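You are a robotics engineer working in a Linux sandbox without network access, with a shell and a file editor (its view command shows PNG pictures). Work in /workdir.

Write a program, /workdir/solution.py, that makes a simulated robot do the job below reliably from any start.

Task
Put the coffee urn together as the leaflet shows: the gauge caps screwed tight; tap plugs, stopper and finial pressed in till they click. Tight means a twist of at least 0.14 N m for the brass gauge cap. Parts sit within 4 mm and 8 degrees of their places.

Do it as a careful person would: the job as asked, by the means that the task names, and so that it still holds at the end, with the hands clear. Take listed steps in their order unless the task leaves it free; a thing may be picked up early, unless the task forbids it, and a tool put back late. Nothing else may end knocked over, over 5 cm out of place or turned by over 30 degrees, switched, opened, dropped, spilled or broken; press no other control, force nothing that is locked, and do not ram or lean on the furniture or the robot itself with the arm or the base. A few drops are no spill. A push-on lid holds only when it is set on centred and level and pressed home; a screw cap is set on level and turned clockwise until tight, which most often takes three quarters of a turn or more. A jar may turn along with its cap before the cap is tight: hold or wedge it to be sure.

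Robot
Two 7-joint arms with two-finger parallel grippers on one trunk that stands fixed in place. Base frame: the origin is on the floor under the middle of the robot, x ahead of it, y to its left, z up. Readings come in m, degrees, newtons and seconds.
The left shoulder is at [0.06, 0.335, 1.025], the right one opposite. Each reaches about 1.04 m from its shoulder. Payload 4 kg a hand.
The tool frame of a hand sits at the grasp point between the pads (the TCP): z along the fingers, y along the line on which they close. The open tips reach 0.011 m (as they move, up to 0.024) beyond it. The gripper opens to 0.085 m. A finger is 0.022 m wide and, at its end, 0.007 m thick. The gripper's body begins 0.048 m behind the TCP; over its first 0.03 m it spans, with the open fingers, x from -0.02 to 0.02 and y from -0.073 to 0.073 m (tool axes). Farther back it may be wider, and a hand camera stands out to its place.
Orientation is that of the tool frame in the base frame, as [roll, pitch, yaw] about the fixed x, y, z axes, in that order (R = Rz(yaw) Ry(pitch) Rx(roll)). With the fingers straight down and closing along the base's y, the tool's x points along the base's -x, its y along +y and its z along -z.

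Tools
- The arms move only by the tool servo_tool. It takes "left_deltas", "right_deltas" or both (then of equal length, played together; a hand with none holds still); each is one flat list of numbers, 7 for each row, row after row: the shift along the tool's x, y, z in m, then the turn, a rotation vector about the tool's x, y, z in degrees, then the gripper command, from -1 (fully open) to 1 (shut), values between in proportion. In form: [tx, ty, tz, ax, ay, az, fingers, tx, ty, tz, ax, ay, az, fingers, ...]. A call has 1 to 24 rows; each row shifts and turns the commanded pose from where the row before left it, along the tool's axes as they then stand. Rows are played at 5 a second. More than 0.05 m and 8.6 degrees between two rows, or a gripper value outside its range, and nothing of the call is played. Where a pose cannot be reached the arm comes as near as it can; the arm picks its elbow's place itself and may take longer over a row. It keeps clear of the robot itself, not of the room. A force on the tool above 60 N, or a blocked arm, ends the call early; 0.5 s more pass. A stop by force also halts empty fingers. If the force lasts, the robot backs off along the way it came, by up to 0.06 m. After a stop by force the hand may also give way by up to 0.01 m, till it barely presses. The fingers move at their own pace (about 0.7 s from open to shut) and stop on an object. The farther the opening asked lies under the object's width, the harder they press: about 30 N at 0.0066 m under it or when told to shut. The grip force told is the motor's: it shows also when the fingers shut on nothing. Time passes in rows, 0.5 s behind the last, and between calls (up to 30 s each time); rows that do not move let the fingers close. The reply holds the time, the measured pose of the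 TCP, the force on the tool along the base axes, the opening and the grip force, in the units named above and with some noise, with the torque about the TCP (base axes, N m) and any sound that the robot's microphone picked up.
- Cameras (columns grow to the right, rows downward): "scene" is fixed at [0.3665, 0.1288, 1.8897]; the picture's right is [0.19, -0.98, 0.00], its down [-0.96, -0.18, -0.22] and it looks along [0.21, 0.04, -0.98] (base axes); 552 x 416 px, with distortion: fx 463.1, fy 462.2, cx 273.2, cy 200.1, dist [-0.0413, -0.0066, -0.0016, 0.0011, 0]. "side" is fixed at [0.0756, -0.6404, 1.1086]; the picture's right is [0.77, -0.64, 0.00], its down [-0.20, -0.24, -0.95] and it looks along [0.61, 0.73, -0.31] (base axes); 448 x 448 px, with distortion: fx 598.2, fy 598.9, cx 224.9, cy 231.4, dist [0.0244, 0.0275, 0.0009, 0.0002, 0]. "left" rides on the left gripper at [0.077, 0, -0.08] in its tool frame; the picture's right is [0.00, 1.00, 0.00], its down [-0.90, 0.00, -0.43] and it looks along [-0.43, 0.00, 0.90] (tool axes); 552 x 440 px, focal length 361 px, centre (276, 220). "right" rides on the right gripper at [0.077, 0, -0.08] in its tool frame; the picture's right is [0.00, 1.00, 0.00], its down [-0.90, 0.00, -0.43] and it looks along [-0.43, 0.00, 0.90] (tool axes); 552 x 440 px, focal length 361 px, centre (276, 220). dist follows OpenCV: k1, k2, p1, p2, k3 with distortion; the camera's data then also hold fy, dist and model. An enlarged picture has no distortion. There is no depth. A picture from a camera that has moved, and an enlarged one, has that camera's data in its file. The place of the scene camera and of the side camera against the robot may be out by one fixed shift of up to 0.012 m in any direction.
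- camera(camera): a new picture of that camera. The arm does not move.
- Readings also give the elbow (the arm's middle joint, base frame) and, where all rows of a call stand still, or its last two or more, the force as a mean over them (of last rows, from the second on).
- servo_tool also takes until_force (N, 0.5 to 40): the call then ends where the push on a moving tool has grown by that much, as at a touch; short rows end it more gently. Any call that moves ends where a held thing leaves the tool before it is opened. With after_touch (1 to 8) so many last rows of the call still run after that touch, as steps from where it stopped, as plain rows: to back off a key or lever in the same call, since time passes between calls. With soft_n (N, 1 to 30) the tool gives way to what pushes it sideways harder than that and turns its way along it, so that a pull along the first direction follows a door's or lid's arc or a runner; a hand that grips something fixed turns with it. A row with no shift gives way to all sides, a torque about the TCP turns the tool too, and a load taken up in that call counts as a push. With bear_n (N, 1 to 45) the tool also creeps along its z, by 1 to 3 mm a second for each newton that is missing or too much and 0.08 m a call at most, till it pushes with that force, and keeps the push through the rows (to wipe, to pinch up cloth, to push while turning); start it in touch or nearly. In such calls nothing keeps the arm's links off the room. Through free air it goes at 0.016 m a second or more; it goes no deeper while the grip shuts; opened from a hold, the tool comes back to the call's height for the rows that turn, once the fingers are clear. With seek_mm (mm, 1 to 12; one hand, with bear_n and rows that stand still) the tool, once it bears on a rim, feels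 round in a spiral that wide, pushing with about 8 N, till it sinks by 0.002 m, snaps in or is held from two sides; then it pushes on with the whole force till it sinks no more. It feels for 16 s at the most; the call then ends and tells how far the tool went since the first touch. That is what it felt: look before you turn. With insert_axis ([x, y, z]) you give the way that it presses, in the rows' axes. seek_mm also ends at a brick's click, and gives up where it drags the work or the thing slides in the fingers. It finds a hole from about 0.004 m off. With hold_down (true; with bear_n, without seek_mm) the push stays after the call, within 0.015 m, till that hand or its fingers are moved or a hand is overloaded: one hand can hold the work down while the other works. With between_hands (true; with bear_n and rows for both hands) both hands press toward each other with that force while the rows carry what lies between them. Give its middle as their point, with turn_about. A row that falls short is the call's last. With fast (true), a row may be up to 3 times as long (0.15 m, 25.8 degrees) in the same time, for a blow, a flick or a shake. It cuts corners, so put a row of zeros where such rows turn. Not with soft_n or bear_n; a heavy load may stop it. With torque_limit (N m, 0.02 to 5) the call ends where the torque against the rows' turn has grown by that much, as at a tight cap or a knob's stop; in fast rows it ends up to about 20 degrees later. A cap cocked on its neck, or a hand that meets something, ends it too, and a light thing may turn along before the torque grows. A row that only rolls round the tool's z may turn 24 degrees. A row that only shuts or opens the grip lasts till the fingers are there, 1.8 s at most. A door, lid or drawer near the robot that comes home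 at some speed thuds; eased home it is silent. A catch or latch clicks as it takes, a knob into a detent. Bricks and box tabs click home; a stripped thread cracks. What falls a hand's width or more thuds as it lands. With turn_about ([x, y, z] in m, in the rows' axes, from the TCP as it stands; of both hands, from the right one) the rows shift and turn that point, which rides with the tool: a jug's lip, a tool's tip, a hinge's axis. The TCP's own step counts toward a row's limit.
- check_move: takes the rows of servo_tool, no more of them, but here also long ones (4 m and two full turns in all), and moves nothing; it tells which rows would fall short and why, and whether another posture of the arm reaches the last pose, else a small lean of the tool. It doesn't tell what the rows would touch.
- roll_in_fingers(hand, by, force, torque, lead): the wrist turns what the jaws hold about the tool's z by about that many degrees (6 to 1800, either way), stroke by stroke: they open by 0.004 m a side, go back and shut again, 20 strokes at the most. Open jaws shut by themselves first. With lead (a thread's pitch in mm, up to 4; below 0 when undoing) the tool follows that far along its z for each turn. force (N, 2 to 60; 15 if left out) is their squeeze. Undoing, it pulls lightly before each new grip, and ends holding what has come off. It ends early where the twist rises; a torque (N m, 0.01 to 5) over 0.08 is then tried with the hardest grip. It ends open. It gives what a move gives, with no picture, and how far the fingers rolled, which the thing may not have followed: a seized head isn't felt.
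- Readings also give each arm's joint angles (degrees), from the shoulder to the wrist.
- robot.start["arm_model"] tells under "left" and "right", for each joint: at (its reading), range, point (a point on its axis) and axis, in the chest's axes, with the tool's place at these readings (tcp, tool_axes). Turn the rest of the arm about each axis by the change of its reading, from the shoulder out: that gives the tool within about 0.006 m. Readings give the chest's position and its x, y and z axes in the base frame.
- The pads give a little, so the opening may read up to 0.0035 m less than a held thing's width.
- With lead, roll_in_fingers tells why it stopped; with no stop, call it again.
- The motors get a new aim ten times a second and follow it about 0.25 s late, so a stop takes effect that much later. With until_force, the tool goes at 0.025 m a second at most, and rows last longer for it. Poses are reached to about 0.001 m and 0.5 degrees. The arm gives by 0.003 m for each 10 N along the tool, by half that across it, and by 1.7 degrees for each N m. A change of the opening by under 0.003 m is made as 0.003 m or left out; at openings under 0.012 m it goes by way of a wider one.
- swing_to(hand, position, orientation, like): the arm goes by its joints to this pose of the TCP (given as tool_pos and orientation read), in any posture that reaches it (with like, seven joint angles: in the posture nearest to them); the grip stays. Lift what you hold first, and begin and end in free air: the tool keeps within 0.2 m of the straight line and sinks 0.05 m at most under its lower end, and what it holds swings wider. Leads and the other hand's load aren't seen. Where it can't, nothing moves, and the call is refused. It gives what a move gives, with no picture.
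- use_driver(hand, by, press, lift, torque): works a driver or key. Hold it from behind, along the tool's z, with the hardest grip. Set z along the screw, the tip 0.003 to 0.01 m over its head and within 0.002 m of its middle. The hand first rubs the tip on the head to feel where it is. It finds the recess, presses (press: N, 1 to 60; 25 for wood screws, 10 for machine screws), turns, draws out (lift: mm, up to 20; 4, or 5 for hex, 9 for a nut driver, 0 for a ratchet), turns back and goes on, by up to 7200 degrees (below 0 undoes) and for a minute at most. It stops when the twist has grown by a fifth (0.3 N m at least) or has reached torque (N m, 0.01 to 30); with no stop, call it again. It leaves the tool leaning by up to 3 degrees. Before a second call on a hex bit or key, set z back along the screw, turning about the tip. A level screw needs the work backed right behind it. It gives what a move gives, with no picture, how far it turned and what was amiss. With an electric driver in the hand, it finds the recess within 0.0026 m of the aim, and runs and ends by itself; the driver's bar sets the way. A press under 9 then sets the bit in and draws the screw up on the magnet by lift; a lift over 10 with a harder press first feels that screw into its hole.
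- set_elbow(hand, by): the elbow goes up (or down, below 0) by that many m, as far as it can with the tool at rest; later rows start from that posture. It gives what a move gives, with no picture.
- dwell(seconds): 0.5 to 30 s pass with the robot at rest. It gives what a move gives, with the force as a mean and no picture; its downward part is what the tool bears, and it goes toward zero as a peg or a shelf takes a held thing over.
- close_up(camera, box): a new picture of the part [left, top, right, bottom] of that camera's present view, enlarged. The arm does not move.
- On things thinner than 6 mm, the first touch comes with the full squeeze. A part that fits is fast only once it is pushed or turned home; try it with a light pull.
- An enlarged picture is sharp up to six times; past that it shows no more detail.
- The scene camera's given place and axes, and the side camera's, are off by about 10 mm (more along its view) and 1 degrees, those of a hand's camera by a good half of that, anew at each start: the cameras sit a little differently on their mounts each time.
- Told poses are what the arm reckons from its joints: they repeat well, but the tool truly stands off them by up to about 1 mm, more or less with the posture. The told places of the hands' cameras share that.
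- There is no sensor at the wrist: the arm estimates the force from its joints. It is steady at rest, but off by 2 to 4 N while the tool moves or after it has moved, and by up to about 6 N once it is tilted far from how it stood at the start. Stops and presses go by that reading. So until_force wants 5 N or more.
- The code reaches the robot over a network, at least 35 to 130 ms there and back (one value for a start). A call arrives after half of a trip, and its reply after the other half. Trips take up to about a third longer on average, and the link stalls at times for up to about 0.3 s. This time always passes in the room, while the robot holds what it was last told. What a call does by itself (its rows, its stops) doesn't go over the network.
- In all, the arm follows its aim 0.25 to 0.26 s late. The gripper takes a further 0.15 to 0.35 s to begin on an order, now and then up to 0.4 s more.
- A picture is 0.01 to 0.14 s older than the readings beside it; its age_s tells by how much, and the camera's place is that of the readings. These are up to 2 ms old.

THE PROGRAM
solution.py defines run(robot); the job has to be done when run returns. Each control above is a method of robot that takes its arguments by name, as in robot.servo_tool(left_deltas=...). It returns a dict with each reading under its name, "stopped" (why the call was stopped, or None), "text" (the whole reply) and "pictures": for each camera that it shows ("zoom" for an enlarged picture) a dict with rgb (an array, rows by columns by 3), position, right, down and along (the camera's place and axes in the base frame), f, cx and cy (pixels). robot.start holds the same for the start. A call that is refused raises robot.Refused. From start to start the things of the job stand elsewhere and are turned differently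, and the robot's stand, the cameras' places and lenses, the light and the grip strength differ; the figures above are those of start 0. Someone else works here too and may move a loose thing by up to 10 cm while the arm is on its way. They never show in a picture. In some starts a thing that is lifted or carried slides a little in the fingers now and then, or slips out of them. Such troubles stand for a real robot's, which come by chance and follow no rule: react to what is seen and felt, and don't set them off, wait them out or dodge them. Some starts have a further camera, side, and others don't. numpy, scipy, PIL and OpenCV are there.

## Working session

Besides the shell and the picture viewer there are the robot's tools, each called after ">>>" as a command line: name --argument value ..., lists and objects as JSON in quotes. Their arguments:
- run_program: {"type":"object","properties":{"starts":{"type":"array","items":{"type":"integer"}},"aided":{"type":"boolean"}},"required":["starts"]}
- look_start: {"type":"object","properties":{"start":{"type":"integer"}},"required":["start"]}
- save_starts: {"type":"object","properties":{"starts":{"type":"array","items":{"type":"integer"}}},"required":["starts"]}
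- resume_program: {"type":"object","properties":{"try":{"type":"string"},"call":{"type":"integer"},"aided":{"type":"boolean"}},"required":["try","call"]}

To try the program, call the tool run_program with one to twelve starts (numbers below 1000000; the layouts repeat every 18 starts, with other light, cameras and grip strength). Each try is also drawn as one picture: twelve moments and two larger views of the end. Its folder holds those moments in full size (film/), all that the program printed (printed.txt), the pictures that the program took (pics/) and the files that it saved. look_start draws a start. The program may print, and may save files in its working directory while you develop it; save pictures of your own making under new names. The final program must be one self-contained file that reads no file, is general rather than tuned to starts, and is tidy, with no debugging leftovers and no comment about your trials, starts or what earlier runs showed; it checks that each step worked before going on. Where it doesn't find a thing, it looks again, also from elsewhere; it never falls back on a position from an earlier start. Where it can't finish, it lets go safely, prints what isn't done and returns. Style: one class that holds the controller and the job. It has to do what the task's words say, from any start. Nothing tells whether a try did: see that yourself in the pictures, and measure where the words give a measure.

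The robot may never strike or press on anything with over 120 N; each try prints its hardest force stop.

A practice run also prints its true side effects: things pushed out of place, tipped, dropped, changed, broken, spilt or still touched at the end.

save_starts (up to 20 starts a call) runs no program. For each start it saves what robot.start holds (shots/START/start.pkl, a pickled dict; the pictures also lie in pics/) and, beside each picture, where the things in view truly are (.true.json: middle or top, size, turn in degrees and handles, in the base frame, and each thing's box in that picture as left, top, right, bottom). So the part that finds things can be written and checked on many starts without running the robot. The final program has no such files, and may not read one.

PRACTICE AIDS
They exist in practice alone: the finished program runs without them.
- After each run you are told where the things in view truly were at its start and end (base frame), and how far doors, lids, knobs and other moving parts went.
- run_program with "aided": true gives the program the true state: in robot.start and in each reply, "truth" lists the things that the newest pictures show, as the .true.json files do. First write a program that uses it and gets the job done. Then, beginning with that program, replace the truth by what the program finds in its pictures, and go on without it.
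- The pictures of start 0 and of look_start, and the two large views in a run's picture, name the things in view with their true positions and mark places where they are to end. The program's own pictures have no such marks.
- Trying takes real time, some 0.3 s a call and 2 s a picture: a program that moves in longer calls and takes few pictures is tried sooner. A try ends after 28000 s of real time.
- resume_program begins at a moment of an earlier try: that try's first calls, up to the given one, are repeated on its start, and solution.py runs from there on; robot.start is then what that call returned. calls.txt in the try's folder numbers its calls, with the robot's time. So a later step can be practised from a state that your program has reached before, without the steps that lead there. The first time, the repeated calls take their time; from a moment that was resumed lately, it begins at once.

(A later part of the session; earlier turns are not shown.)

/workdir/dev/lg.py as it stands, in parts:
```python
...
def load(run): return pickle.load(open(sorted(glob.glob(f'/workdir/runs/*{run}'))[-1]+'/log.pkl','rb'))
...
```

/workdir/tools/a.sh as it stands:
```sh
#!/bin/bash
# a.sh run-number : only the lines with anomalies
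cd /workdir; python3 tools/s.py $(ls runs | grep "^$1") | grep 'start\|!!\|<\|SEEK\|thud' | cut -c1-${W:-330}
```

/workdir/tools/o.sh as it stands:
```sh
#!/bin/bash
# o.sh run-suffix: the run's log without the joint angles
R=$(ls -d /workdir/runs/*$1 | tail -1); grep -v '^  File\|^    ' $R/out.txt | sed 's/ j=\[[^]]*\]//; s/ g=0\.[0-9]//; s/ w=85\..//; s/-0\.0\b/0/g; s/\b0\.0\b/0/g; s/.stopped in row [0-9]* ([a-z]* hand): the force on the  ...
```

>>> run_program --starts '[138,139,140,141,142]'

```text
start 138: the program ran to its end; ended at 909 s after 532 calls; force stops 0; side effects: none; picture: runs/058_start138/film.png
truly, at the start (base frame, m): inner coffee pot middle [0.775, 0.285, 0.78], turned -91.0 degrees; brass filter basket middle [0.77, 0.466, 0.75], turned -93.0 degrees; water spreader middle [0.615, 0.43, 0.733], turned -79.0 degrees; domed urn lid middle [0.794, -0.21, 0.765], turned -80.0 degrees; urn drip tray middle [0.553, 0.291, 0.73], turned -90.0 degrees; black drip grid middle [0.64, 0.283, 0.734], turned -88.0 degrees; gauge glass middle [0.647, -0.065, 0.777], turned -89.0 degrees; orange gauge seal middle [0.531, -0.036, 0.724], turned -80.0 degrees; gauge glass middle [0.648, -0.112, 0.777], turned -89.0 degrees; orange gauge seal middle [0.561, -0.089, 0.724], turned -87.0 degrees; brass finial middle [0.732, -0.036, 0.738], turned -79.0 degrees; brass gauge cap middle [0.581, -0.136, 0.734], turned -104.0 degrees; blue tap plug middle [0.65, -0.162, 0.748], turned -89.0 degrees; brass gauge cap middle [0.586, -0.196, 0.734], turned -111.0 degrees; red tap plug middle [0.651, -0.218, 0.748], turned -89.0 degrees; black filler stopper middle [0.541, -0.319, 0.734], turned -127.0 degrees
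truly, at the end (base frame, m): inner coffee pot middle [0.717, 0.111, 0.87], turned -106.0 degrees; brass filter basket middle [0.717, 0.109, 0.915], turned -107.0 degrees; water spreader middle [0.716, 0.11, 0.936], turned -114.0 degrees; domed urn lid middle [0.718, 0.111, 0.955], turned -65.0 degrees; urn drip tray middle [0.566, 0.11, 0.734], turned -90.0 degrees; black drip grid middle [0.566, 0.109, 0.742], turned -89.0 degrees; gauge glass middle [0.623, 0.07, 0.875], turned -90.0 degrees; orange gauge seal middle [0.622, 0.149, 0.919], turned -75.0 degrees; gauge glass middle [0.623, 0.149, 0.875], turned -59.0 degrees; orange gauge seal middle [0.623, 0.07, 0.919], turned -73.0 degrees; brass finial middle [0.718, 0.111, 1.009], turned -108.0 degrees; brass gauge cap middle [0.623, 0.07, 0.92], turned -74.0 degrees; blue tap plug middle [0.567, 0.149, 0.831], turned -91.0 degrees; brass gauge cap middle [0.623, 0.15, 0.92], turned -81.0 degrees; red tap plug middle [0.567, 0.069, 0.831], turned -90.0 degrees; black filler stopper middle [0.717, 0.011, 0.908], turned -97.0 degrees
Trying again: the tray is not where it was.
The coffee urn is put together.
spent {'servo_tool': (290, 233), 'swing_to': (13, 14), 'check_move': (71, 15), 'camera': (132, 63), 'close_up': (22, 15), 'roll_in_fingers': (4, 112)} 607 cpu 102

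start 139: the program ran to its end; ended at 962 s after 537 calls; force stops 0; side effects: none; picture: runs/058_start139/film.png
truly, at the start (base frame, m): inner coffee pot middle [0.766, 0.303, 0.78], turned -89.0 degrees; brass filter basket middle [0.713, 0.493, 0.75], turned -87.0 degrees; water spreader middle [0.566, 0.493, 0.733], turned -77.0 degrees; domed urn lid middle [0.87, -0.114, 0.765], turned -90.0 degrees; urn drip tray middle [0.534, 0.325, 0.73], turned -94.0 degrees; black drip grid middle [0.63, 0.299, 0.734], turned -90.0 degrees; gauge glass middle [0.631, -0.081, 0.777], turned -96.0 degrees; orange gauge seal middle [0.541, -0.054, 0.724], turned -121.0 degrees; gauge glass middle [0.626, -0.128, 0.777], turned -96.0 degrees; orange gauge seal middle [0.56, -0.109, 0.724], turned -115.0 degrees; brass finial middle [0.707, -0.106, 0.738], turned -84.0 degrees; brass gauge cap middle [0.547, -0.16, 0.734], turned -81.0 degrees; blue tap plug middle [0.621, -0.177, 0.748], turned -96.0 degrees; brass gauge cap middle [0.521, -0.221, 0.734], turned -103.0 degrees; red tap plug middle [0.615, -0.233, 0.748], turned -96.0 degrees; black filler stopper middle [0.556, -0.326, 0.734], turned -73.0 degrees
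truly, at the end (base frame, m): inner coffee pot middle [0.717, 0.11, 0.87], turned -105.0 degrees; brass filter basket middle [0.717, 0.11, 0.915], turned -117.0 degrees; water spreader middle [0.717, 0.109, 0.936], turned -107.0 degrees; domed urn lid middle [0.716, 0.11, 0.955], turned -76.0 degrees; urn drip tray middle [0.566, 0.11, 0.734], turned -90.0 degrees; black drip grid middle [0.566, 0.11, 0.742], turned -91.0 degrees; gauge glass middle [0.622, 0.15, 0.875], turned -75.0 degrees; orange gauge seal middle [0.622, 0.149, 0.919], turned -105.0 degrees; gauge glass middle [0.623, 0.069, 0.875], turned -90.0 degrees; orange gauge seal middle [0.623, 0.07, 0.919], turned -90.0 degrees; brass finial middle [0.716, 0.11, 1.009], turned -72.0 degrees; brass gauge cap middle [0.623, 0.15, 0.92], turned -72.0 degrees; blue tap plug middle [0.567, 0.15, 0.831], turned -90.0 degrees; brass gauge cap middle [0.623, 0.07, 0.92], turned -104.0 degrees; red tap plug middle [0.567, 0.07, 0.831], turned -90.0 degrees; black filler stopper middle [0.717, 0.011, 0.908], turned -44.0 degrees
Trying again: the tray is not where it was.
The coffee urn is put together.
spent {'servo_tool': (293, 244), 'swing_to': (13, 14), 'check_move': (70, 15), 'camera': (131, 61), 'close_up': (26, 16), 'roll_in_fingers': (4, 107)} 601 cpu 100

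start 140: the program ran to its end; ended at 893 s after 539 calls; force stops 0; side effects: none; picture: runs/058_start140/film.png
truly, at the start (base frame, m): inner coffee pot middle [0.762, 0.295, 0.78], turned -90.0 degrees; brass filter basket middle [0.752, 0.499, 0.75], turned -68.0 degrees; water spreader middle [0.549, 0.443, 0.733], turned -76.0 degrees; domed urn lid middle [0.891, -0.103, 0.765], turned -94.0 degrees; urn drip tray middle [0.542, 0.287, 0.73], turned -83.0 degrees; black drip grid middle [0.637, 0.289, 0.734], turned -90.0 degrees; gauge glass middle [0.643, -0.128, 0.777], turned -89.0 degrees; orange gauge seal middle [0.527, -0.039, 0.724], turned -84.0 degrees; gauge glass middle [0.644, -0.175, 0.777], turned -89.0 degrees; orange gauge seal middle [0.621, -0.056, 0.724], turned -87.0 degrees; brass finial middle [0.722, -0.106, 0.738], turned -95.0 degrees; brass gauge cap middle [0.587, -0.164, 0.734], turned -102.0 degrees; blue tap plug middle [0.644, -0.225, 0.748], turned -89.0 degrees; brass gauge cap middle [0.563, -0.223, 0.734], turned -106.0 degrees; red tap plug middle [0.645, -0.281, 0.748], turned -89.0 degrees; black filler stopper middle [0.525, -0.293, 0.734], turned -124.0 degrees
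truly, at the end (base frame, m): inner coffee pot middle [0.718, 0.11, 0.87], turned -106.0 degrees; brass filter basket middle [0.717, 0.109, 0.915], turned -113.0 degrees; water spreader middle [0.717, 0.11, 0.936], turned -114.0 degrees; domed urn lid middle [0.717, 0.11, 0.955], turned -79.0 degrees; urn drip tray middle [0.566, 0.109, 0.734], turned -90.0 degrees; black drip grid middle [0.567, 0.109, 0.742], turned -89.0 degrees; gauge glass middle [0.623, 0.07, 0.875], turned -74.0 degrees; orange gauge seal middle [0.623, 0.07, 0.919], turned -74.0 degrees; gauge glass middle [0.623, 0.15, 0.875], turned -60.0 degrees; orange gauge seal middle [0.623, 0.15, 0.919], turned -67.0 degrees; brass finial middle [0.717, 0.11, 1.009], turned -78.0 degrees; brass gauge cap middle [0.623, 0.07, 0.92], turned -72.0 degrees; blue tap plug middle [0.567, 0.15, 0.831], turned -90.0 degrees; brass gauge cap middle [0.623, 0.15, 0.92], turned -83.0 degrees; red tap plug middle [0.567, 0.07, 0.831], turned -89.0 degrees; black filler stopper middle [0.717, 0.011, 0.908], turned -2.0 degrees
Trying again: the seal is not where it was.
Trying again: the left hand did not get where it should: stopped in row 13 (left hand): the held thing left the tool; the commanded pose is now the measured one.
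Trying again: the spreader has slipped out of the fingers.
The coffee urn is put together.
spent {'servo_tool': (296, 227), 'swing_to': (13, 15), 'check_move': (71, 17), 'camera': (133, 61), 'close_up': (22, 13), 'roll_in_fingers': (4, 108)} 575 cpu 94

start 141: the program ran to its end; ended at 926 s after 520 calls; force stops 0; side effects: none; picture: runs/058_start141/film.png
truly, at the start (base frame, m): inner coffee pot middle [0.762, 0.296, 0.78], turned -89.0 degrees; brass filter basket middle [0.718, 0.487, 0.75], turned -88.0 degrees; water spreader middle [0.587, 0.495, 0.733], turned -108.0 degrees; domed urn lid middle [0.851, -0.157, 0.765], turned -94.0 degrees; urn drip tray middle [0.534, 0.289, 0.73], turned -89.0 degrees; black drip grid middle [0.631, 0.282, 0.734], turned -95.0 degrees; gauge glass middle [0.652, -0.136, 0.777], turned -91.0 degrees; orange gauge seal middle [0.559, -0.052, 0.724], turned -97.0 degrees; gauge glass middle [0.652, -0.183, 0.777], turned -91.0 degrees; orange gauge seal middle [0.508, -0.052, 0.724], turned -81.0 degrees; brass finial middle [0.726, -0.089, 0.738], turned -55.0 degrees; brass gauge cap middle [0.608, -0.061, 0.734], turned -73.0 degrees; blue tap plug middle [0.651, -0.233, 0.748], turned -91.0 degrees; brass gauge cap middle [0.589, -0.175, 0.734], turned -110.0 degrees; red tap plug middle [0.65, -0.289, 0.748], turned -91.0 degrees; black filler stopper middle [0.521, -0.273, 0.734], turned -113.0 degrees
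truly, at the end (base frame, m): inner coffee pot middle [0.717, 0.11, 0.87], turned -104.0 degrees; brass filter basket middle [0.716, 0.109, 0.915], turned -132.0 degrees; water spreader middle [0.717, 0.11, 0.936], turned -137.0 degrees; domed urn lid middle [0.717, 0.11, 0.955], turned -78.0 degrees; urn drip tray middle [0.566, 0.109, 0.734], turned -90.0 degrees; black drip grid middle [0.567, 0.109, 0.742], turned -90.0 degrees; gauge glass middle [0.622, 0.069, 0.875], turned -75.0 degrees; orange gauge seal middle [0.623, 0.149, 0.919], turned -104.0 degrees; gauge glass middle [0.623, 0.149, 0.875], turned -60.0 degrees; orange gauge seal middle [0.623, 0.069, 0.919], turned -75.0 degrees; brass finial middle [0.717, 0.11, 1.009], turned -40.0 degrees; brass gauge cap middle [0.623, 0.069, 0.92], turned -58.0 degrees; blue tap plug middle [0.566, 0.149, 0.831], turned -90.0 degrees; brass gauge cap middle [0.622, 0.149, 0.92], turned -83.0 degrees; red tap plug middle [0.567, 0.069, 0.831], turned -90.0 degrees; black filler stopper middle [0.717, 0.011, 0.908], turned -97.0 degrees
The coffee urn is put together.
spent {'servo_tool': (287, 247), 'swing_to': (13, 14), 'check_move': (68, 15), 'camera': (129, 59), 'close_up': (18, 11), 'roll_in_fingers': (4, 98), 'dwell': (1, 1)} 585 cpu 89

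start 142: the program ran to its end; ended at 1026 s after 610 calls; force stops 0; side effects: none; picture: runs/058_start142/film.png
truly, at the start (base frame, m): inner coffee pot middle [0.777, 0.278, 0.78], turned -91.0 degrees; brass filter basket middle [0.712, 0.458, 0.75], turned -118.0 degrees; water spreader middle [0.546, 0.477, 0.733], turned -91.0 degrees; domed urn lid middle [0.886, -0.196, 0.765], turned -122.0 degrees; urn drip tray middle [0.552, 0.32, 0.73], turned -92.0 degrees; black drip grid middle [0.648, 0.277, 0.734], turned -83.0 degrees; gauge glass middle [0.615, -0.112, 0.777], turned -84.0 degrees; orange gauge seal middle [0.563, -0.036, 0.724], turned -108.0 degrees; gauge glass middle [0.619, -0.159, 0.777], turned -84.0 degrees; orange gauge seal middle [0.539, -0.118, 0.724], turned -111.0 degrees; brass finial middle [0.86, -0.037, 0.738], turned -114.0 degrees; brass gauge cap middle [0.647, -0.054, 0.734], turned -90.0 degrees; blue tap plug middle [0.624, -0.209, 0.748], turned -84.0 degrees; brass gauge cap middle [0.541, -0.173, 0.734], turned -74.0 degrees; red tap plug middle [0.63, -0.264, 0.748], turned -84.0 degrees; black filler stopper middle [0.545, -0.24, 0.734], turned -81.0 degrees
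truly, at the end (base frame, m): inner coffee pot middle [0.718, 0.111, 0.87], turned -108.0 degrees; brass filter basket middle [0.716, 0.11, 0.915], turned -148.0 degrees; water spreader middle [0.717, 0.11, 0.936], turned -117.0 degrees; domed urn lid middle [0.717, 0.11, 0.955], turned -104.0 degrees; urn drip tray middle [0.566, 0.109, 0.734], turned -90.0 degrees; black drip grid middle [0.566, 0.11, 0.742], turned -90.0 degrees; gauge glass middle [0.623, 0.15, 0.875], turned -60.0 degrees; orange gauge seal middle [0.623, 0.149, 0.919], turned -90.0 degrees; gauge glass middle [0.623, 0.069, 0.875], turned -75.0 degrees; orange gauge seal middle [0.623, 0.07, 0.919], turned -112.0 degrees; brass finial middle [0.717, 0.11, 1.009], turned -101.0 degrees; brass gauge cap middle [0.623, 0.07, 0.92], turned -90.0 degrees; blue tap plug middle [0.567, 0.15, 0.831], turned -90.0 degrees; brass gauge cap middle [0.623, 0.15, 0.92], turned -35.0 degrees; red tap plug middle [0.567, 0.07, 0.831], turned -90.0 degrees; black filler stopper middle [0.717, 0.011, 0.908], turned 25.0 degrees
Trying again: the spreader has slipped out of the fingers.
Trying again: the lid has slipped out of the fingers.
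The coffee urn is put together.
spent {'servo_tool': (317, 253), 'swing_to': (14, 17), 'check_move': (84, 26), 'camera': (147, 68), 'close_up': (44, 22), 'roll_in_fingers': (4, 99)} 664 cpu 128
```

View /workdir/runs/058_start142/film.png

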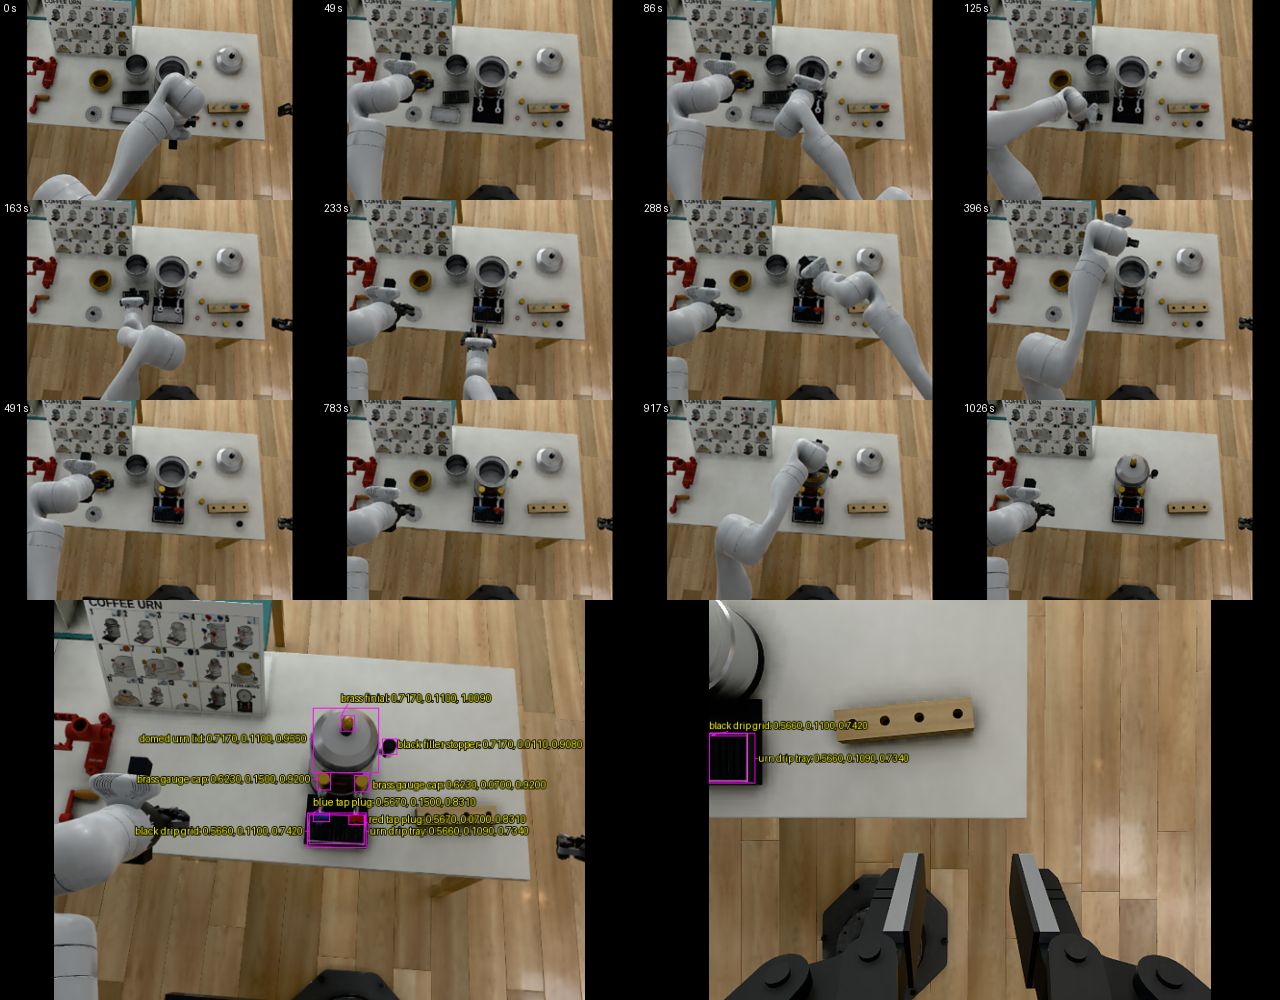

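```bash
cd /workdir; tools/a.sh 058; grep -h 'rose to\|fingers rolled' runs/058*/out.txt | sed 's/.*j=\[[^]]*\]//' | cut -c1-260 | head -8; grep -c snap runs/058*/out.txt
```

```text
058_start138 B0.67
p37 tray l c11 T0 b0.00 !! Trying again: the tray is not where it was. B0.70
p48 grid l c15 T50 b0.70 g0.89 g0.85 <slid [-0.1 -0.1 -3.2] 0.58> B0.71 g0.89 B0.66 h1.4
p54 blue plug r c5 T45 b0.63 g0.62 g0.35 B0.64 g0.49 B0.61 h7.6 SEEK *snap S[-0.3 -0.5 -1.0] 0.68 0.60
p61 red plug r c2 T45 b0.58 g0.47 g0.37 B0.67 g0.38 h12.2 SEEK h5.0 *snap S[0.2 0.2 -1.0] 0.66 0.60
p148 finial r c3 T45 b0.77 g0.71 g0.64 B0.62 g0.72 B0.63 h1.2 *snap S[0.8 -0.2 0.9] 0.77 0.58 !! The coffee urn is put together.
058_start139 B0.69
p32 tray l c11 T0 b0.00 !! Trying again: the tray is not where it was. B0.69
p51 blue plug r c5 T45 b0.65 g0.57 g0.51 B0.67 g0.56 B0.60 h17.4 SEEK h7.4 SEEK *snap S[0.6 1.5 -1.1] 0.62 0.60
p59 red plug r c2 T45 b0.56 g0.58 g0.50 B0.68 g0.41 h18.6 SEEK h8.1 SEEK *snap S[0.6 -0.1 -2.0] 0.65 0.66
p151 finial r c1 T35 b0.78 g0.70 g0.72 B0.60 g0.70 B0.64 h1.9 *snap S[-0.9 -0.2 0.9] 0.85 0.62 !! The coffee urn is put together.
058_start140 B0.70
p32 tray l c10 T0 b0.74 g0.69 <slid [-0.1 -0.9 1.8] 4.38> g0.70 g0.70 h3.8 B0.70 S[-150.7 -0.6 4.6] 0.75
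p72 seal r c12 T22 b0.00 !! Trying again: the seal is not where it was.
p120 basket l c1 T30 b0.76 g0.65 <slid [-1.3 -5.8 -3.5] 4.45> g0.69 g0.69 h-0.1 B0.64 S[-0.4 -0.8 -0.1] 0.76 0.76
p127 spreader l c8 T20 b0.62 g0.63 *thud <#450 the held thing left the tool> !! Trying again: the left hand did not get where it should: stopped in row 13 (left hand): the held thing left th !! Trying again: the spreader has slipped out of the fingers.
p149 finial r c1 T35 b0.82 g0.63 g0.64 B0.77 g0.62 B0.77 h1.6 *snap S[0.8 -0.4 -0.8] 0.88 0.63 !! The coffee urn is put together.
058_start141 B0.67
p47 blue plug r c4 T45 b0.64 g0.66 g0.44 B0.66 g0.39 B0.63 h8.3 SEEK *snap S[-0.6 -1.3 -1.0] 0.68 0.74
p75 seal r c11 T30 b0.84 <#234 the held thing left the tool> g0.80 g0.61 B0.70 g0.71 B0.71 h0.0 S[0 -0.1 -1.0] 0.83 0.72
p97 cap r c1 T25 b0.67 g0.68 g0.68 B0.69 g0.65 B0.70 h12.4 SEEK h0.4 S[0.2 0.1 2.1] 0.75 0.69 B0.74 r920.0 r144.0
p120 basket l c1 T30 b0.76 g0.68 <slid [-0.7 -1.8 -0.8] 0.83> g0.70 g0.69 h0.1 B0.63 S[-0.1 -1.0 0] 0.74 0.73
p127 spreader l c8 T20 b0.27 g0.42 <slid [-2.2 -0.0 0.6] 0.13> g0.67 B0.71 g0.72 B0.71 h1.1 B0.71 S[-0.3 0 0] 0.48 0.56
p141 finial r c1 T35 b0.80 g0.76 g0.76 B0.67 g0.76 B0.70 h2.0 *snap S[0.4 -0.1 1.2] 0.83 0.64 !! The coffee urn is put together.
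058_start142 B0.67
p40 grid l c13 T50 b0.63 g0.77 <slid [-0.5 -0.0 2.8] 0.38> g0.89 B0.69 g0.89 B0.66 h1.2
p53 red plug r c2 T45 b0.48 g0.66 g0.56 B0.68 g0.56 h16.4 SEEK h6.6 *snap S[0.9 -1.1 -0.9] 0.59 0.59
p143 pot l c4 T30 b0.63 g0.48 <slid [0.1 0.3 -2.7] 0.12> g0.55 g0.58 h88.9 SEEK h-0.7 B0.71 S[0.7 1.2 0.3] 0.66 0.62
p150 basket l c1 T30 b0.75 g0.60 <slid [0.5 0.7 2.3] 1.60> g0.66 g0.65 h0.7 B0.68 S[-0.7 0.2 0] 0.74 0.74
p157 spreader l c8 T20 b0.53 <#502 the held thing left the tool> !! Trying again: the spreader has slipped out of the fingers.
p172 lid r c1 T35 b0.50 <#549 the held thing left the tool> !! Trying again: the lid has slipped out of the fingers.
p185 finial r c2 T45 b0.75 g0.77 g0.71 B0.63 g0.63 B0.65 h1.7 *snap S[0.7 0 -0.1] 0.80 0.53 !! The coffee urn is put together.
 ['fingers rolled: 920.0','strokes: 6']
 ['fingers rolled: 144.0','strokes: 3','stopped: the twist at the wrist rose to the torque asked for']
 ['fingers rolled: 920.0','strokes: 6']
 ['fingers rolled: 143.0','strokes: 3','stopped: the twist at the wrist rose to the torque asked for']
 ['fingers rolled: 920.0','strokes: 6']
 ['fingers rolled: 143.0','strokes: 3','stopped: the twist at the wrist rose to the torque asked for']
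 ['fingers rolled: 920.0','strokes: 6']
 ['fingers rolled: 143.0','strokes: 3','stopped: the twist at the wrist rose to the torque asked for']
runs/058_start138/out.txt:4
runs/058_start139/out.txt:4
runs/058_start140/out.txt:4
runs/058_start141/out.txt:4
runs/058_start142/out.txt:4
```

>>> run_program --starts '[143,144,145,146,147,148]'

```text
start 143: the program ran to its end; ended at 882 s after 520 calls; force stops 0; side effects: none; picture: runs/059_start143/film.png
truly, at the start (base frame, m): inner coffee pot middle [0.777, 0.317, 0.78], turned -91.0 degrees; brass filter basket middle [0.715, 0.493, 0.75], turned -61.0 degrees; water spreader middle [0.554, 0.478, 0.733], turned -76.0 degrees; domed urn lid middle [0.843, -0.197, 0.765], turned -110.0 degrees; urn drip tray middle [0.542, 0.325, 0.73], turned -88.0 degrees; black drip grid middle [0.642, 0.31, 0.734], turned -90.0 degrees; gauge glass middle [0.644, -0.06, 0.777], turned -89.0 degrees; orange gauge seal middle [0.596, -0.133, 0.724], turned -88.0 degrees; gauge glass middle [0.645, -0.107, 0.777], turned -89.0 degrees; orange gauge seal middle [0.583, -0.041, 0.724], turned -83.0 degrees; brass finial middle [0.707, -0.066, 0.738], turned -97.0 degrees; brass gauge cap middle [0.551, -0.138, 0.734], turned -97.0 degrees; blue tap plug middle [0.646, -0.157, 0.748], turned -89.0 degrees; brass gauge cap middle [0.561, -0.2, 0.734], turned -113.0 degrees; red tap plug middle [0.647, -0.213, 0.748], turned -89.0 degrees; black filler stopper middle [0.662, -0.293, 0.734], turned -103.0 degrees
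truly, at the end (base frame, m): inner coffee pot middle [0.717, 0.111, 0.87], turned -106.0 degrees; brass filter basket middle [0.717, 0.109, 0.915], turned -107.0 degrees; water spreader middle [0.717, 0.109, 0.936], turned -107.0 degrees; domed urn lid middle [0.718, 0.11, 0.955], turned -94.0 degrees; urn drip tray middle [0.566, 0.11, 0.734], turned -90.0 degrees; black drip grid middle [0.567, 0.111, 0.742], turned -90.0 degrees; gauge glass middle [0.623, 0.07, 0.875], turned -90.0 degrees; orange gauge seal middle [0.623, 0.07, 0.919], turned -58.0 degrees; gauge glass middle [0.622, 0.15, 0.875], turned -60.0 degrees; orange gauge seal middle [0.623, 0.15, 0.919], turned -63.0 degrees; brass finial middle [0.718, 0.11, 1.009], turned -99.0 degrees; brass gauge cap middle [0.623, 0.07, 0.92], turned -57.0 degrees; blue tap plug middle [0.567, 0.15, 0.831], turned -90.0 degrees; brass gauge cap middle [0.623, 0.15, 0.92], turned -83.0 degrees; red tap plug middle [0.567, 0.07, 0.831], turned -91.0 degrees; black filler stopper middle [0.717, 0.011, 0.908], turned -29.0 degrees
Trying again: the cap is not where it was.
The coffee urn is put together.
spent {'servo_tool': (290, 211), 'swing_to': (13, 14), 'check_move': (67, 13), 'camera': (128, 54), 'close_up': (18, 11), 'roll_in_fingers': (4, 100)} 556 cpu 87

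start 144: the program ran to its end; ended at 917 s after 518 calls; force stops 0; side effects: none; picture: runs/059_start144/film.png
truly, at the start (base frame, m): inner coffee pot middle [0.769, 0.288, 0.78], turned -90.0 degrees; brass filter basket middle [0.785, 0.478, 0.75], turned -98.0 degrees; water spreader middle [0.597, 0.505, 0.733], turned -81.0 degrees; domed urn lid middle [0.835, -0.137, 0.765], turned -102.0 degrees; urn drip tray middle [0.545, 0.327, 0.73], turned -81.0 degrees; black drip grid middle [0.65, 0.311, 0.734], turned -90.0 degrees; gauge glass middle [0.648, -0.075, 0.777], turned -95.0 degrees; orange gauge seal middle [0.552, -0.048, 0.724], turned -111.0 degrees; gauge glass middle [0.645, -0.122, 0.777], turned -95.0 degrees; orange gauge seal middle [0.546, -0.117, 0.724], turned -94.0 degrees; brass finial middle [0.718, -0.119, 0.738], turned -112.0 degrees; brass gauge cap middle [0.536, -0.157, 0.734], turned -94.0 degrees; blue tap plug middle [0.641, -0.172, 0.748], turned -95.0 degrees; brass gauge cap middle [0.52, -0.212, 0.734], turned -87.0 degrees; red tap plug middle [0.636, -0.228, 0.748], turned -95.0 degrees; black filler stopper middle [0.549, -0.276, 0.734], turned -121.0 degrees
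truly, at the end (base frame, m): inner coffee pot middle [0.716, 0.11, 0.87], turned -106.0 degrees; brass filter basket middle [0.717, 0.11, 0.915], turned -129.0 degrees; water spreader middle [0.717, 0.111, 0.936], turned -112.0 degrees; domed urn lid middle [0.718, 0.11, 0.955], turned -87.0 degrees; urn drip tray middle [0.566, 0.109, 0.734], turned -90.0 degrees; black drip grid middle [0.566, 0.108, 0.742], turned -90.0 degrees; gauge glass middle [0.623, 0.149, 0.875], turned -75.0 degrees; orange gauge seal middle [0.623, 0.149, 0.919], turned -105.0 degrees; gauge glass middle [0.624, 0.07, 0.875], turned -90.0 degrees; orange gauge seal middle [0.623, 0.07, 0.919], turned -89.0 degrees; brass finial middle [0.718, 0.11, 1.009], turned -99.0 degrees; brass gauge cap middle [0.623, 0.149, 0.92], turned -62.0 degrees; blue tap plug middle [0.567, 0.149, 0.831], turned -90.0 degrees; brass gauge cap middle [0.623, 0.069, 0.92], turned -86.0 degrees; red tap plug middle [0.567, 0.069, 0.831], turned -92.0 degrees; black filler stopper middle [0.717, 0.011, 0.908], turned -27.0 degrees
The coffee urn is put together.
spent {'servo_tool': (292, 213), 'swing_to': (13, 15), 'check_move': (65, 14), 'camera': (127, 55), 'close_up': (17, 10), 'roll_in_fingers': (4, 102)} 556 cpu 85

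start 145: the program ran to its end; ended at 969 s after 559 calls; force stops 0; side effects: none; picture: runs/059_start145/film.png
truly, at the start (base frame, m): inner coffee pot middle [0.876, 0.182, 0.78], turned -89.0 degrees; brass filter basket middle [0.776, 0.385, 0.75], turned -89.0 degrees; water spreader middle [0.655, 0.482, 0.733], turned -78.0 degrees; domed urn lid middle [0.763, -0.241, 0.765], turned -94.0 degrees; urn drip tray middle [0.542, 0.284, 0.73], turned -100.0 degrees; black drip grid middle [0.641, 0.293, 0.734], turned -91.0 degrees; gauge glass middle [0.639, -0.094, 0.777], turned -95.0 degrees; orange gauge seal middle [0.621, -0.035, 0.724], turned -85.0 degrees; gauge glass middle [0.635, -0.141, 0.777], turned -95.0 degrees; orange gauge seal middle [0.538, -0.106, 0.724], turned -99.0 degrees; brass finial middle [0.789, -0.045, 0.738], turned -83.0 degrees; brass gauge cap middle [0.547, -0.154, 0.734], turned -95.0 degrees; blue tap plug middle [0.631, -0.191, 0.748], turned -95.0 degrees; brass gauge cap middle [0.511, -0.222, 0.734], turned -93.0 degrees; red tap plug middle [0.626, -0.247, 0.748], turned -95.0 degrees; black filler stopper middle [0.554, -0.304, 0.734], turned -91.0 degrees
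truly, at the end (base frame, m): inner coffee pot middle [0.717, 0.111, 0.87], turned -105.0 degrees; brass filter basket middle [0.717, 0.111, 0.915], turned -104.0 degrees; water spreader middle [0.718, 0.109, 0.936], turned -108.0 degrees; domed urn lid middle [0.717, 0.108, 0.955], turned -67.0 degrees; urn drip tray middle [0.566, 0.109, 0.734], turned 90.0 degrees; black drip grid middle [0.567, 0.109, 0.742], turned -90.0 degrees; gauge glass middle [0.622, 0.15, 0.875], turned -76.0 degrees; orange gauge seal middle [0.623, 0.07, 0.919], turned -120.0 degrees; gauge glass middle [0.624, 0.069, 0.875], turned -90.0 degrees; orange gauge seal middle [0.623, 0.15, 0.919], turned -71.0 degrees; brass finial middle [0.717, 0.108, 1.009], turned -78.0 degrees; brass gauge cap middle [0.623, 0.15, 0.92], turned -63.0 degrees; blue tap plug middle [0.567, 0.15, 0.831], turned -90.0 degrees; brass gauge cap middle [0.623, 0.07, 0.92], turned -32.0 degrees; red tap plug middle [0.567, 0.07, 0.831], turned -90.0 degrees; black filler stopper middle [0.717, 0.011, 0.908], turned -61.0 degrees
Trying again: the seal got stuck on the end of the glass.
Trying again: the seal has to be taken anew.
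The coffee urn is put together.
spent {'servo_tool': (312, 260), 'swing_to': (13, 13), 'check_move': (70, 15), 'camera': (133, 57), 'close_up': (26, 15), 'roll_in_fingers': (4, 105), 'dwell': (1, 1)} 627 cpu 92

start 146: the program ran to its end; ended at 964 s after 593 calls; force stops 0; side effects: none; picture: runs/059_start146/film.png
truly, at the start (base frame, m): inner coffee pot middle [0.77, 0.292, 0.78], turned -79.0 degrees; brass filter basket middle [0.727, 0.444, 0.75], turned -88.0 degrees; water spreader middle [0.555, 0.441, 0.733], turned -91.0 degrees; domed urn lid middle [0.877, -0.22, 0.765], turned -84.0 degrees; urn drip tray middle [0.545, 0.302, 0.73], turned -88.0 degrees; black drip grid middle [0.646, 0.277, 0.734], turned -91.0 degrees; gauge glass middle [0.637, -0.046, 0.777], turned -85.0 degrees; orange gauge seal middle [0.564, -0.053, 0.724], turned -100.0 degrees; gauge glass middle [0.641, -0.093, 0.777], turned -85.0 degrees; orange gauge seal middle [0.504, -0.082, 0.724], turned -85.0 degrees; brass finial middle [0.714, -0.048, 0.738], turned -71.0 degrees; brass gauge cap middle [0.534, -0.146, 0.734], turned -122.0 degrees; blue tap plug middle [0.645, -0.143, 0.748], turned -85.0 degrees; brass gauge cap middle [0.518, -0.198, 0.734], turned -104.0 degrees; red tap plug middle [0.65, -0.199, 0.748], turned -85.0 degrees; black filler stopper middle [0.572, -0.203, 0.734], turned -105.0 degrees
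truly, at the end (base frame, m): inner coffee pot middle [0.717, 0.109, 0.87], turned -95.0 degrees; brass filter basket middle [0.718, 0.11, 0.915], turned -119.0 degrees; water spreader middle [0.717, 0.109, 0.936], turned -121.0 degrees; domed urn lid middle [0.717, 0.11, 0.955], turned -73.0 degrees; urn drip tray middle [0.566, 0.109, 0.734], turned -90.0 degrees; black drip grid middle [0.567, 0.11, 0.742], turned -90.0 degrees; gauge glass middle [0.623, 0.07, 0.875], turned -77.0 degrees; orange gauge seal middle [0.623, 0.15, 0.919], turned -91.0 degrees; gauge glass middle [0.622, 0.15, 0.875], turned -60.0 degrees; orange gauge seal middle [0.623, 0.07, 0.919], turned -60.0 degrees; brass finial middle [0.717, 0.11, 1.009], turned -74.0 degrees; brass gauge cap middle [0.623, 0.15, 0.92], turned -91.0 degrees; blue tap plug middle [0.567, 0.15, 0.831], turned -89.0 degrees; brass gauge cap middle [0.623, 0.07, 0.92], turned -59.0 degrees; red tap plug middle [0.567, 0.07, 0.831], turned -90.0 degrees; black filler stopper middle [0.717, 0.011, 0.908], turned -15.0 degrees
Trying again: the seal got stuck on the end of the glass.
Trying again: the seal has to be taken anew.
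Trying again: the seal is not where it was.
The coffee urn is put together.
spent {'servo_tool': (320, 237), 'swing_to': (13, 15), 'check_move': (76, 15), 'camera': (139, 59), 'close_up': (41, 19), 'roll_in_fingers': (4, 104)} 618 cpu 103

start 147: the program ran to its end; ended at 963 s after 563 calls; force stops 0; side effects: none; picture: runs/059_start147/film.png
truly, at the start (base frame, m): inner coffee pot middle [0.767, 0.283, 0.78], turned -97.0 degrees; brass filter basket middle [0.746, 0.465, 0.75], turned -83.0 degrees; water spreader middle [0.554, 0.45, 0.733], turned -66.0 degrees; domed urn lid middle [0.847, -0.133, 0.765], turned -87.0 degrees; urn drip tray middle [0.553, 0.281, 0.73], turned -93.0 degrees; black drip grid middle [0.645, 0.3, 0.734], turned -90.0 degrees; gauge glass middle [0.651, -0.047, 0.777], turned -89.0 degrees; orange gauge seal middle [0.56, -0.052, 0.724], turned -119.0 degrees; gauge glass middle [0.652, -0.094, 0.777], turned -89.0 degrees; orange gauge seal middle [0.519, -0.081, 0.724], turned -83.0 degrees; brass finial middle [0.712, -0.086, 0.738], turned -114.0 degrees; brass gauge cap middle [0.533, -0.16, 0.734], turned -80.0 degrees; blue tap plug middle [0.652, -0.144, 0.748], turned -89.0 degrees; brass gauge cap middle [0.653, -0.276, 0.734], turned -96.0 degrees; red tap plug middle [0.653, -0.2, 0.748], turned -89.0 degrees; black filler stopper middle [0.524, -0.211, 0.734], turned -90.0 degrees
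truly, at the end (base frame, m): inner coffee pot middle [0.717, 0.11, 0.87], turned -112.0 degrees; brass filter basket middle [0.717, 0.111, 0.915], turned -114.0 degrees; water spreader middle [0.716, 0.11, 0.936], turned -88.0 degrees; domed urn lid middle [0.718, 0.11, 0.955], turned -72.0 degrees; urn drip tray middle [0.566, 0.111, 0.734], turned -90.0 degrees; black drip grid middle [0.566, 0.11, 0.742], turned -90.0 degrees; gauge glass middle [0.623, 0.15, 0.875], turned -75.0 degrees; orange gauge seal middle [0.623, 0.15, 0.919], turned -105.0 degrees; gauge glass middle [0.623, 0.069, 0.875], turned -75.0 degrees; orange gauge seal middle [0.623, 0.069, 0.919], turned -75.0 degrees; brass finial middle [0.718, 0.11, 1.009], turned -102.0 degrees; brass gauge cap middle [0.623, 0.07, 0.92], turned -80.0 degrees; blue tap plug middle [0.567, 0.15, 0.831], turned -90.0 degrees; brass gauge cap middle [0.623, 0.15, 0.92], turned -51.0 degrees; red tap plug middle [0.567, 0.07, 0.831], turned -90.0 degrees; black filler stopper middle [0.717, 0.011, 0.908], turned -74.0 degrees
Trying again: the fingers did not get round the seal.
Trying again: the spreader has slipped out of the fingers.
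The coffee urn is put together.
spent {'servo_tool': (309, 223), 'swing_to': (13, 13), 'check_move': (73, 16), 'camera': (135, 54), 'close_up': (29, 18), 'roll_in_fingers': (4, 107)} 627 cpu 128

start 148: the program ran to its end; ended at 927 s after 561 calls; force stops 0; side effects: none; picture: runs/059_start148/film.png
truly, at the start (base frame, m): inner coffee pot middle [0.764, 0.279, 0.78], turned -90.0 degrees; brass filter basket middle [0.765, 0.427, 0.75], turned -98.0 degrees; water spreader middle [0.563, 0.498, 0.733], turned -76.0 degrees; domed urn lid middle [0.85, -0.247, 0.765], turned -62.0 degrees; urn drip tray middle [0.543, 0.313, 0.73], turned -82.0 degrees; black drip grid middle [0.647, 0.304, 0.734], turned -94.0 degrees; gauge glass middle [0.606, -0.133, 0.777], turned -89.0 degrees; orange gauge seal middle [0.512, -0.062, 0.724], turned -86.0 degrees; gauge glass middle [0.607, -0.18, 0.777], turned -89.0 degrees; orange gauge seal middle [0.548, -0.124, 0.724], turned -64.0 degrees; brass finial middle [0.593, -0.077, 0.738], turned -74.0 degrees; brass gauge cap middle [0.665, -0.201, 0.734], turned -108.0 degrees; blue tap plug middle [0.608, -0.23, 0.748], turned -89.0 degrees; brass gauge cap middle [0.536, -0.234, 0.734], turned -99.0 degrees; red tap plug middle [0.608, -0.286, 0.748], turned -89.0 degrees; black filler stopper middle [0.519, -0.287, 0.734], turned -91.0 degrees
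truly, at the end (base frame, m): inner coffee pot middle [0.718, 0.109, 0.87], turned -106.0 degrees; brass filter basket middle [0.717, 0.111, 0.915], turned -128.0 degrees; water spreader middle [0.718, 0.11, 0.936], turned -107.0 degrees; domed urn lid middle [0.717, 0.109, 0.955], turned -33.0 degrees; urn drip tray middle [0.566, 0.11, 0.734], turned -90.0 degrees; black drip grid middle [0.566, 0.11, 0.742], turned -90.0 degrees; gauge glass middle [0.623, 0.07, 0.875], turned -75.0 degrees; orange gauge seal middle [0.623, 0.15, 0.919], turned -60.0 degrees; gauge glass middle [0.623, 0.149, 0.875], turned -60.0 degrees; orange gauge seal middle [0.623, 0.07, 0.919], turned -76.0 degrees; brass finial middle [0.717, 0.109, 1.009], turned -104.0 degrees; brass gauge cap middle [0.623, 0.15, 0.92], turned -90.0 degrees; blue tap plug middle [0.567, 0.15, 0.831], turned -90.0 degrees; brass gauge cap middle [0.623, 0.07, 0.92], turned -83.0 degrees; red tap plug middle [0.567, 0.07, 0.831], turned -90.0 degrees; black filler stopper middle [0.717, 0.011, 0.908], turned 30.0 degrees
Trying again: the seal got stuck on the end of the glass.
Trying again: the seal has to be taken anew.
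The coffee urn is put together.
spent {'servo_tool': (314, 229), 'swing_to': (13, 14), 'check_move': (70, 14), 'camera': (133, 55), 'dwell': (1, 0), 'close_up': (26, 14), 'roll_in_fingers': (4, 103)} 587 cpu 92
```

```bash
cd /workdir; tools/o.sh 059_start145 | awk '/pick tray/{p=1} /pick grid/{p=0} p' | cut -c1-200; tools/a.sh 059 | cut -c1-250; python3 - <<'E'
import json
for n in (1,0):
  d=json.load(open(f'/workdir/shots/{n}/pics/000_scene.true.json'))
  print([t for t in (d if isinstance(d,list) else d['things']) if 'drip' in t['name']])
E
```

```text
   pick tray left 11.00 23 80.38 180.00
#67 t=106 l [575.6 280.4 792.0] e[-0.1 0.6 0.8][0 0.1 0.1] F[1.1 -1.0 1.2] w=22.4  p31
   before [-0.4 -0.3 -0.2] 0.55 
#69 t=108 l [575.5 278.9 776.3] e[0.3 -0.5 0.3][-0.2 -0.2 -0.2] F[1.0 1.0 2.2] w=22.7 
#70 t=110 l [575.0 279.2 750.6] e[-0.2 -0.2 -0.4][0.1 0.3 -0.2] F[1.1 0.1 1.5] w=22.4 
#71 t=111 l [575.2 280.3 750.7]  F[-0.1 -0.2 0.6] w=2.8 g=32.2 
#72 t=113 l [575.0 278.8 790.9] e[-0.2 -0.6 -0.1][0.3 -0.1 -0.1] F[-1.1 -0.4 -0.4] w=2.8 g=32.5  p32
   grip 0.53 
   slid [-0.8 1.6 -2.4] 4.29
   place 3.46 -90.00
#76 t=124 l [468.9 108.9 773.3] e[-1.0 -0.2 0.4][-0.2 -0.1 -0.1] F[0.3 -0.2 3.5] w=2.8 g=32.4  p33
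   grip 0.67 
#78 t=126 l [466.0 109.0 773.8] e[0.5 0.2 -0.7][-0.2 0.2 -0.3] F[2.1 -1.0 0.1] w=2.8 g=32.6 
#79 t=128 l [490.6 109.4 774.9] e[-0.5 0.5 0.3][0.3 0 0.1] F[0.2 0.9 -0.8] w=2.8 g=31.7  p34
   grip 0.68 
#81 t=131 l [529.4 108.6 773.0] e[-0.1 -0.3 0.3][0.2 0 0.1] F[2.1 -0.3 -0.6] w=2.8 g=32.7 
#82 t=132 l [529.4 108.6 759.6] e[-0.1 -0.3 0.4][-0.5 -0.2 0.1] F[0.5 1.3 0.4] w=2.8 g=32.2 
   height -1.05 
#83 t=134 l [534.0 108.7 759.8] e[-1.4 0.1 0.2][0.2 0.1 -0.2] F[-2.5 1.0 1.6] w=2.8 g=32.2 [STOP]
#84 t=135 l [534.0 108.7 759.8]  F[-1.9 1.0 1.8] w=14.7 
#85 t=138 l [470.0 109.2 783.9] e[0 0.7 0.2][0 0 0] F[1.3 -0.1 0.3] w=14.7 
#88 t=145 l [596.4 121.4 1027.0] e[0.8 0.2 0.3][-0.1 0.1 0.1] F[-1.9 -2.1 0.9]  p35
   base urn [0 0 -0.1] 0.12 0.69
   seated tray [-151.0 -0.2 4.7] 0.73 
#91 t=148 l [575.5 390.4 1107.4] e[-0.4 0 -0.5][0 -0.3 -0.2] F[0.1 -2.4 2.8]  p36
059_start143 B0.68
p93 cap r c1 T25 b0.00 !! Trying again: the cap is not where it was.
p140 finial r c1 T35 b0.78 g0.73 g0.77 B0.63 g0.76 B0.65 h1.4 *snap S[0.8 0.6 0.2] 0.83 0.64 !! The coffee urn is put together.
059_start144 B0.69
p138 finial r c2 T45 b0.84 g0.81 g0.73 B0.60 g0.72 B0.61 h1.6 *snap S[-0.4 -1.0 1.9] 0.78 0.62 !! The coffee urn is put together.
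059_start145 B0.69
p31 tray l c11 T0 b0.55 g0.53 <slid [-0.8 1.6 -2.4] 4.29> g0.67 g0.68 h-1.1 B0.69 S[-151.0 -0.2 4.7] 0.73
p71 seal r c13 T30 b0.87 g0.74 g0.66 B0.73 g0.69 B0.74 h0.0 <! 18.50> !! Trying again: the seal got stuck on the end of the glass. <! set down 0.00 30.07> !! Trying again: the seal has to be taken anew.
p146 lid r c1 T35 b0.58 g0.61 g0.64 g0.63 h4.8 SEEK h-0.9 S[0 -2.3 0.8] 0.26 0.40
p153 finial r c2 T45 b0.81 g0.80 g0.69 B0.65 g0.69 B0.66 h1.4 *snap S[-0.3 0.2 0.2] 0.82 0.65 !! The coffee urn is put together.
059_start146 B0.69
p83 seal r c12 T30 b0.80 g0.74 g0.67 B0.73 g0.71 B0.72 h0.0 <! 18.00> !! Trying again: the seal got stuck on the end of the glass. <! set down 0.00 29.87> !! Trying again: the seal has to be taken anew.
p109 seal r c10 T22 b0.00 !! Trying again: the seal is not where it was. <gone seal 0.00>
p146 pot l c4 T30 b0.62 g0.55 g0.59 <slid [-1.1 -0.3 -3.8] 0.40> g0.64 h-0.6 B0.70 S[0.1 -1.2 -0.8] 0.65 0.63
p174 finial r c1 T35 b0.76 g0.68 g0.72 B0.61 g0.66 B0.60 h1.3 *snap S[0.8 0.2 1.1] 0.84 0.61 !! The coffee urn is put together.
059_start147 B0.69
p56 red plug r c2 T45 b0.54 g0.47 g0.47 B0.69 g0.52 B0.65 h14.9 SEEK h5.0 *snap S[1.1 0.2 -2.0] 0.68 0.68
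p84 seal r c10 T22 b0.82 !! Trying again: the fingers did not get round the seal.
p114 stopper r c11 T40 b0.64 g0.44 g0.46 B0.59 g0.44 B0.60 h14.6 SEEK h6.0 *snap S[-1.4 -0.4 3.4] 0.60 0.69 B0.68
p129 basket l c1 T30 b0.75 g0.63 <slid [-0.6 3.9 -2.9] 3.25> g0.60 g0.64 h-0.1 B0.71 S[0.7 1.1 0.1] 0.74 0.74
p136 spreader l c8 T20 b0.58 <#470 the held thing left the tool> !! Trying again: the spreader has slipped out of the fingers.
p158 finial r c1 T35 b0.73 g0.61 g0.49 B0.59 g0.55 B0.60 h1.3 *snap S[-0.1 -0.3 1.1] 0.82 0.66 !! The coffee urn is put together.
059_start148 B0.68
p79 seal r c10 T22 b0.84 g0.70 g0.70 B0.72 g0.69 B0.74 h0.0 <! 17.50> !! Trying again: the seal got stuck on the end of the glass. <! set down 0.00 22.20> !! Trying again: the seal has to be taken anew.
p153 finial r c2 T35 b0.81 g0.72 g0.78 B0.68 g0.78 B0.70 h1.3 *snap S[0 0.1 1.2] 0.86 0.71 !! The coffee urn is put together.
[{'name': 'urn drip tray', 'centre': [0.542, 0.284, 0.73], 'size': [0.14, 0.072, 0.02], 'yaw': -100.0, 'tilt': 0, 'foot_top_z': [0.72, 0.74], 'box': [216, 230, 269, 267]}, {'name': 'black drip grid', 'centre': [0.641, 0.293, 0.734], 'size': [0.132, 0.064, 0.028], 'yaw': -91.0, 'tilt': 0, 'foot_top_z': [0.72, 0.748], 'box': [218, 202, 265, 228]}]
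[{'name': 'urn drip tray', 'centre': [0.545, 0.327, 0.73], 'size': [0.14, 0.072, 0.02], 'yaw': -81.0, 'tilt': 0, 'foot_top_z': [0.72, 0.74], 'box': [185, 216, 241, 246]}, {'name': 'black drip grid', 'centre': [0.65, 0.311, 0.734], 'size': [0.132, 0.064, 0.028], 'yaw': -90.0, 'tilt': 0, 'foot_top_z': [0.72, 0.748], 'box': [200, 178, 255, 210]}]
```

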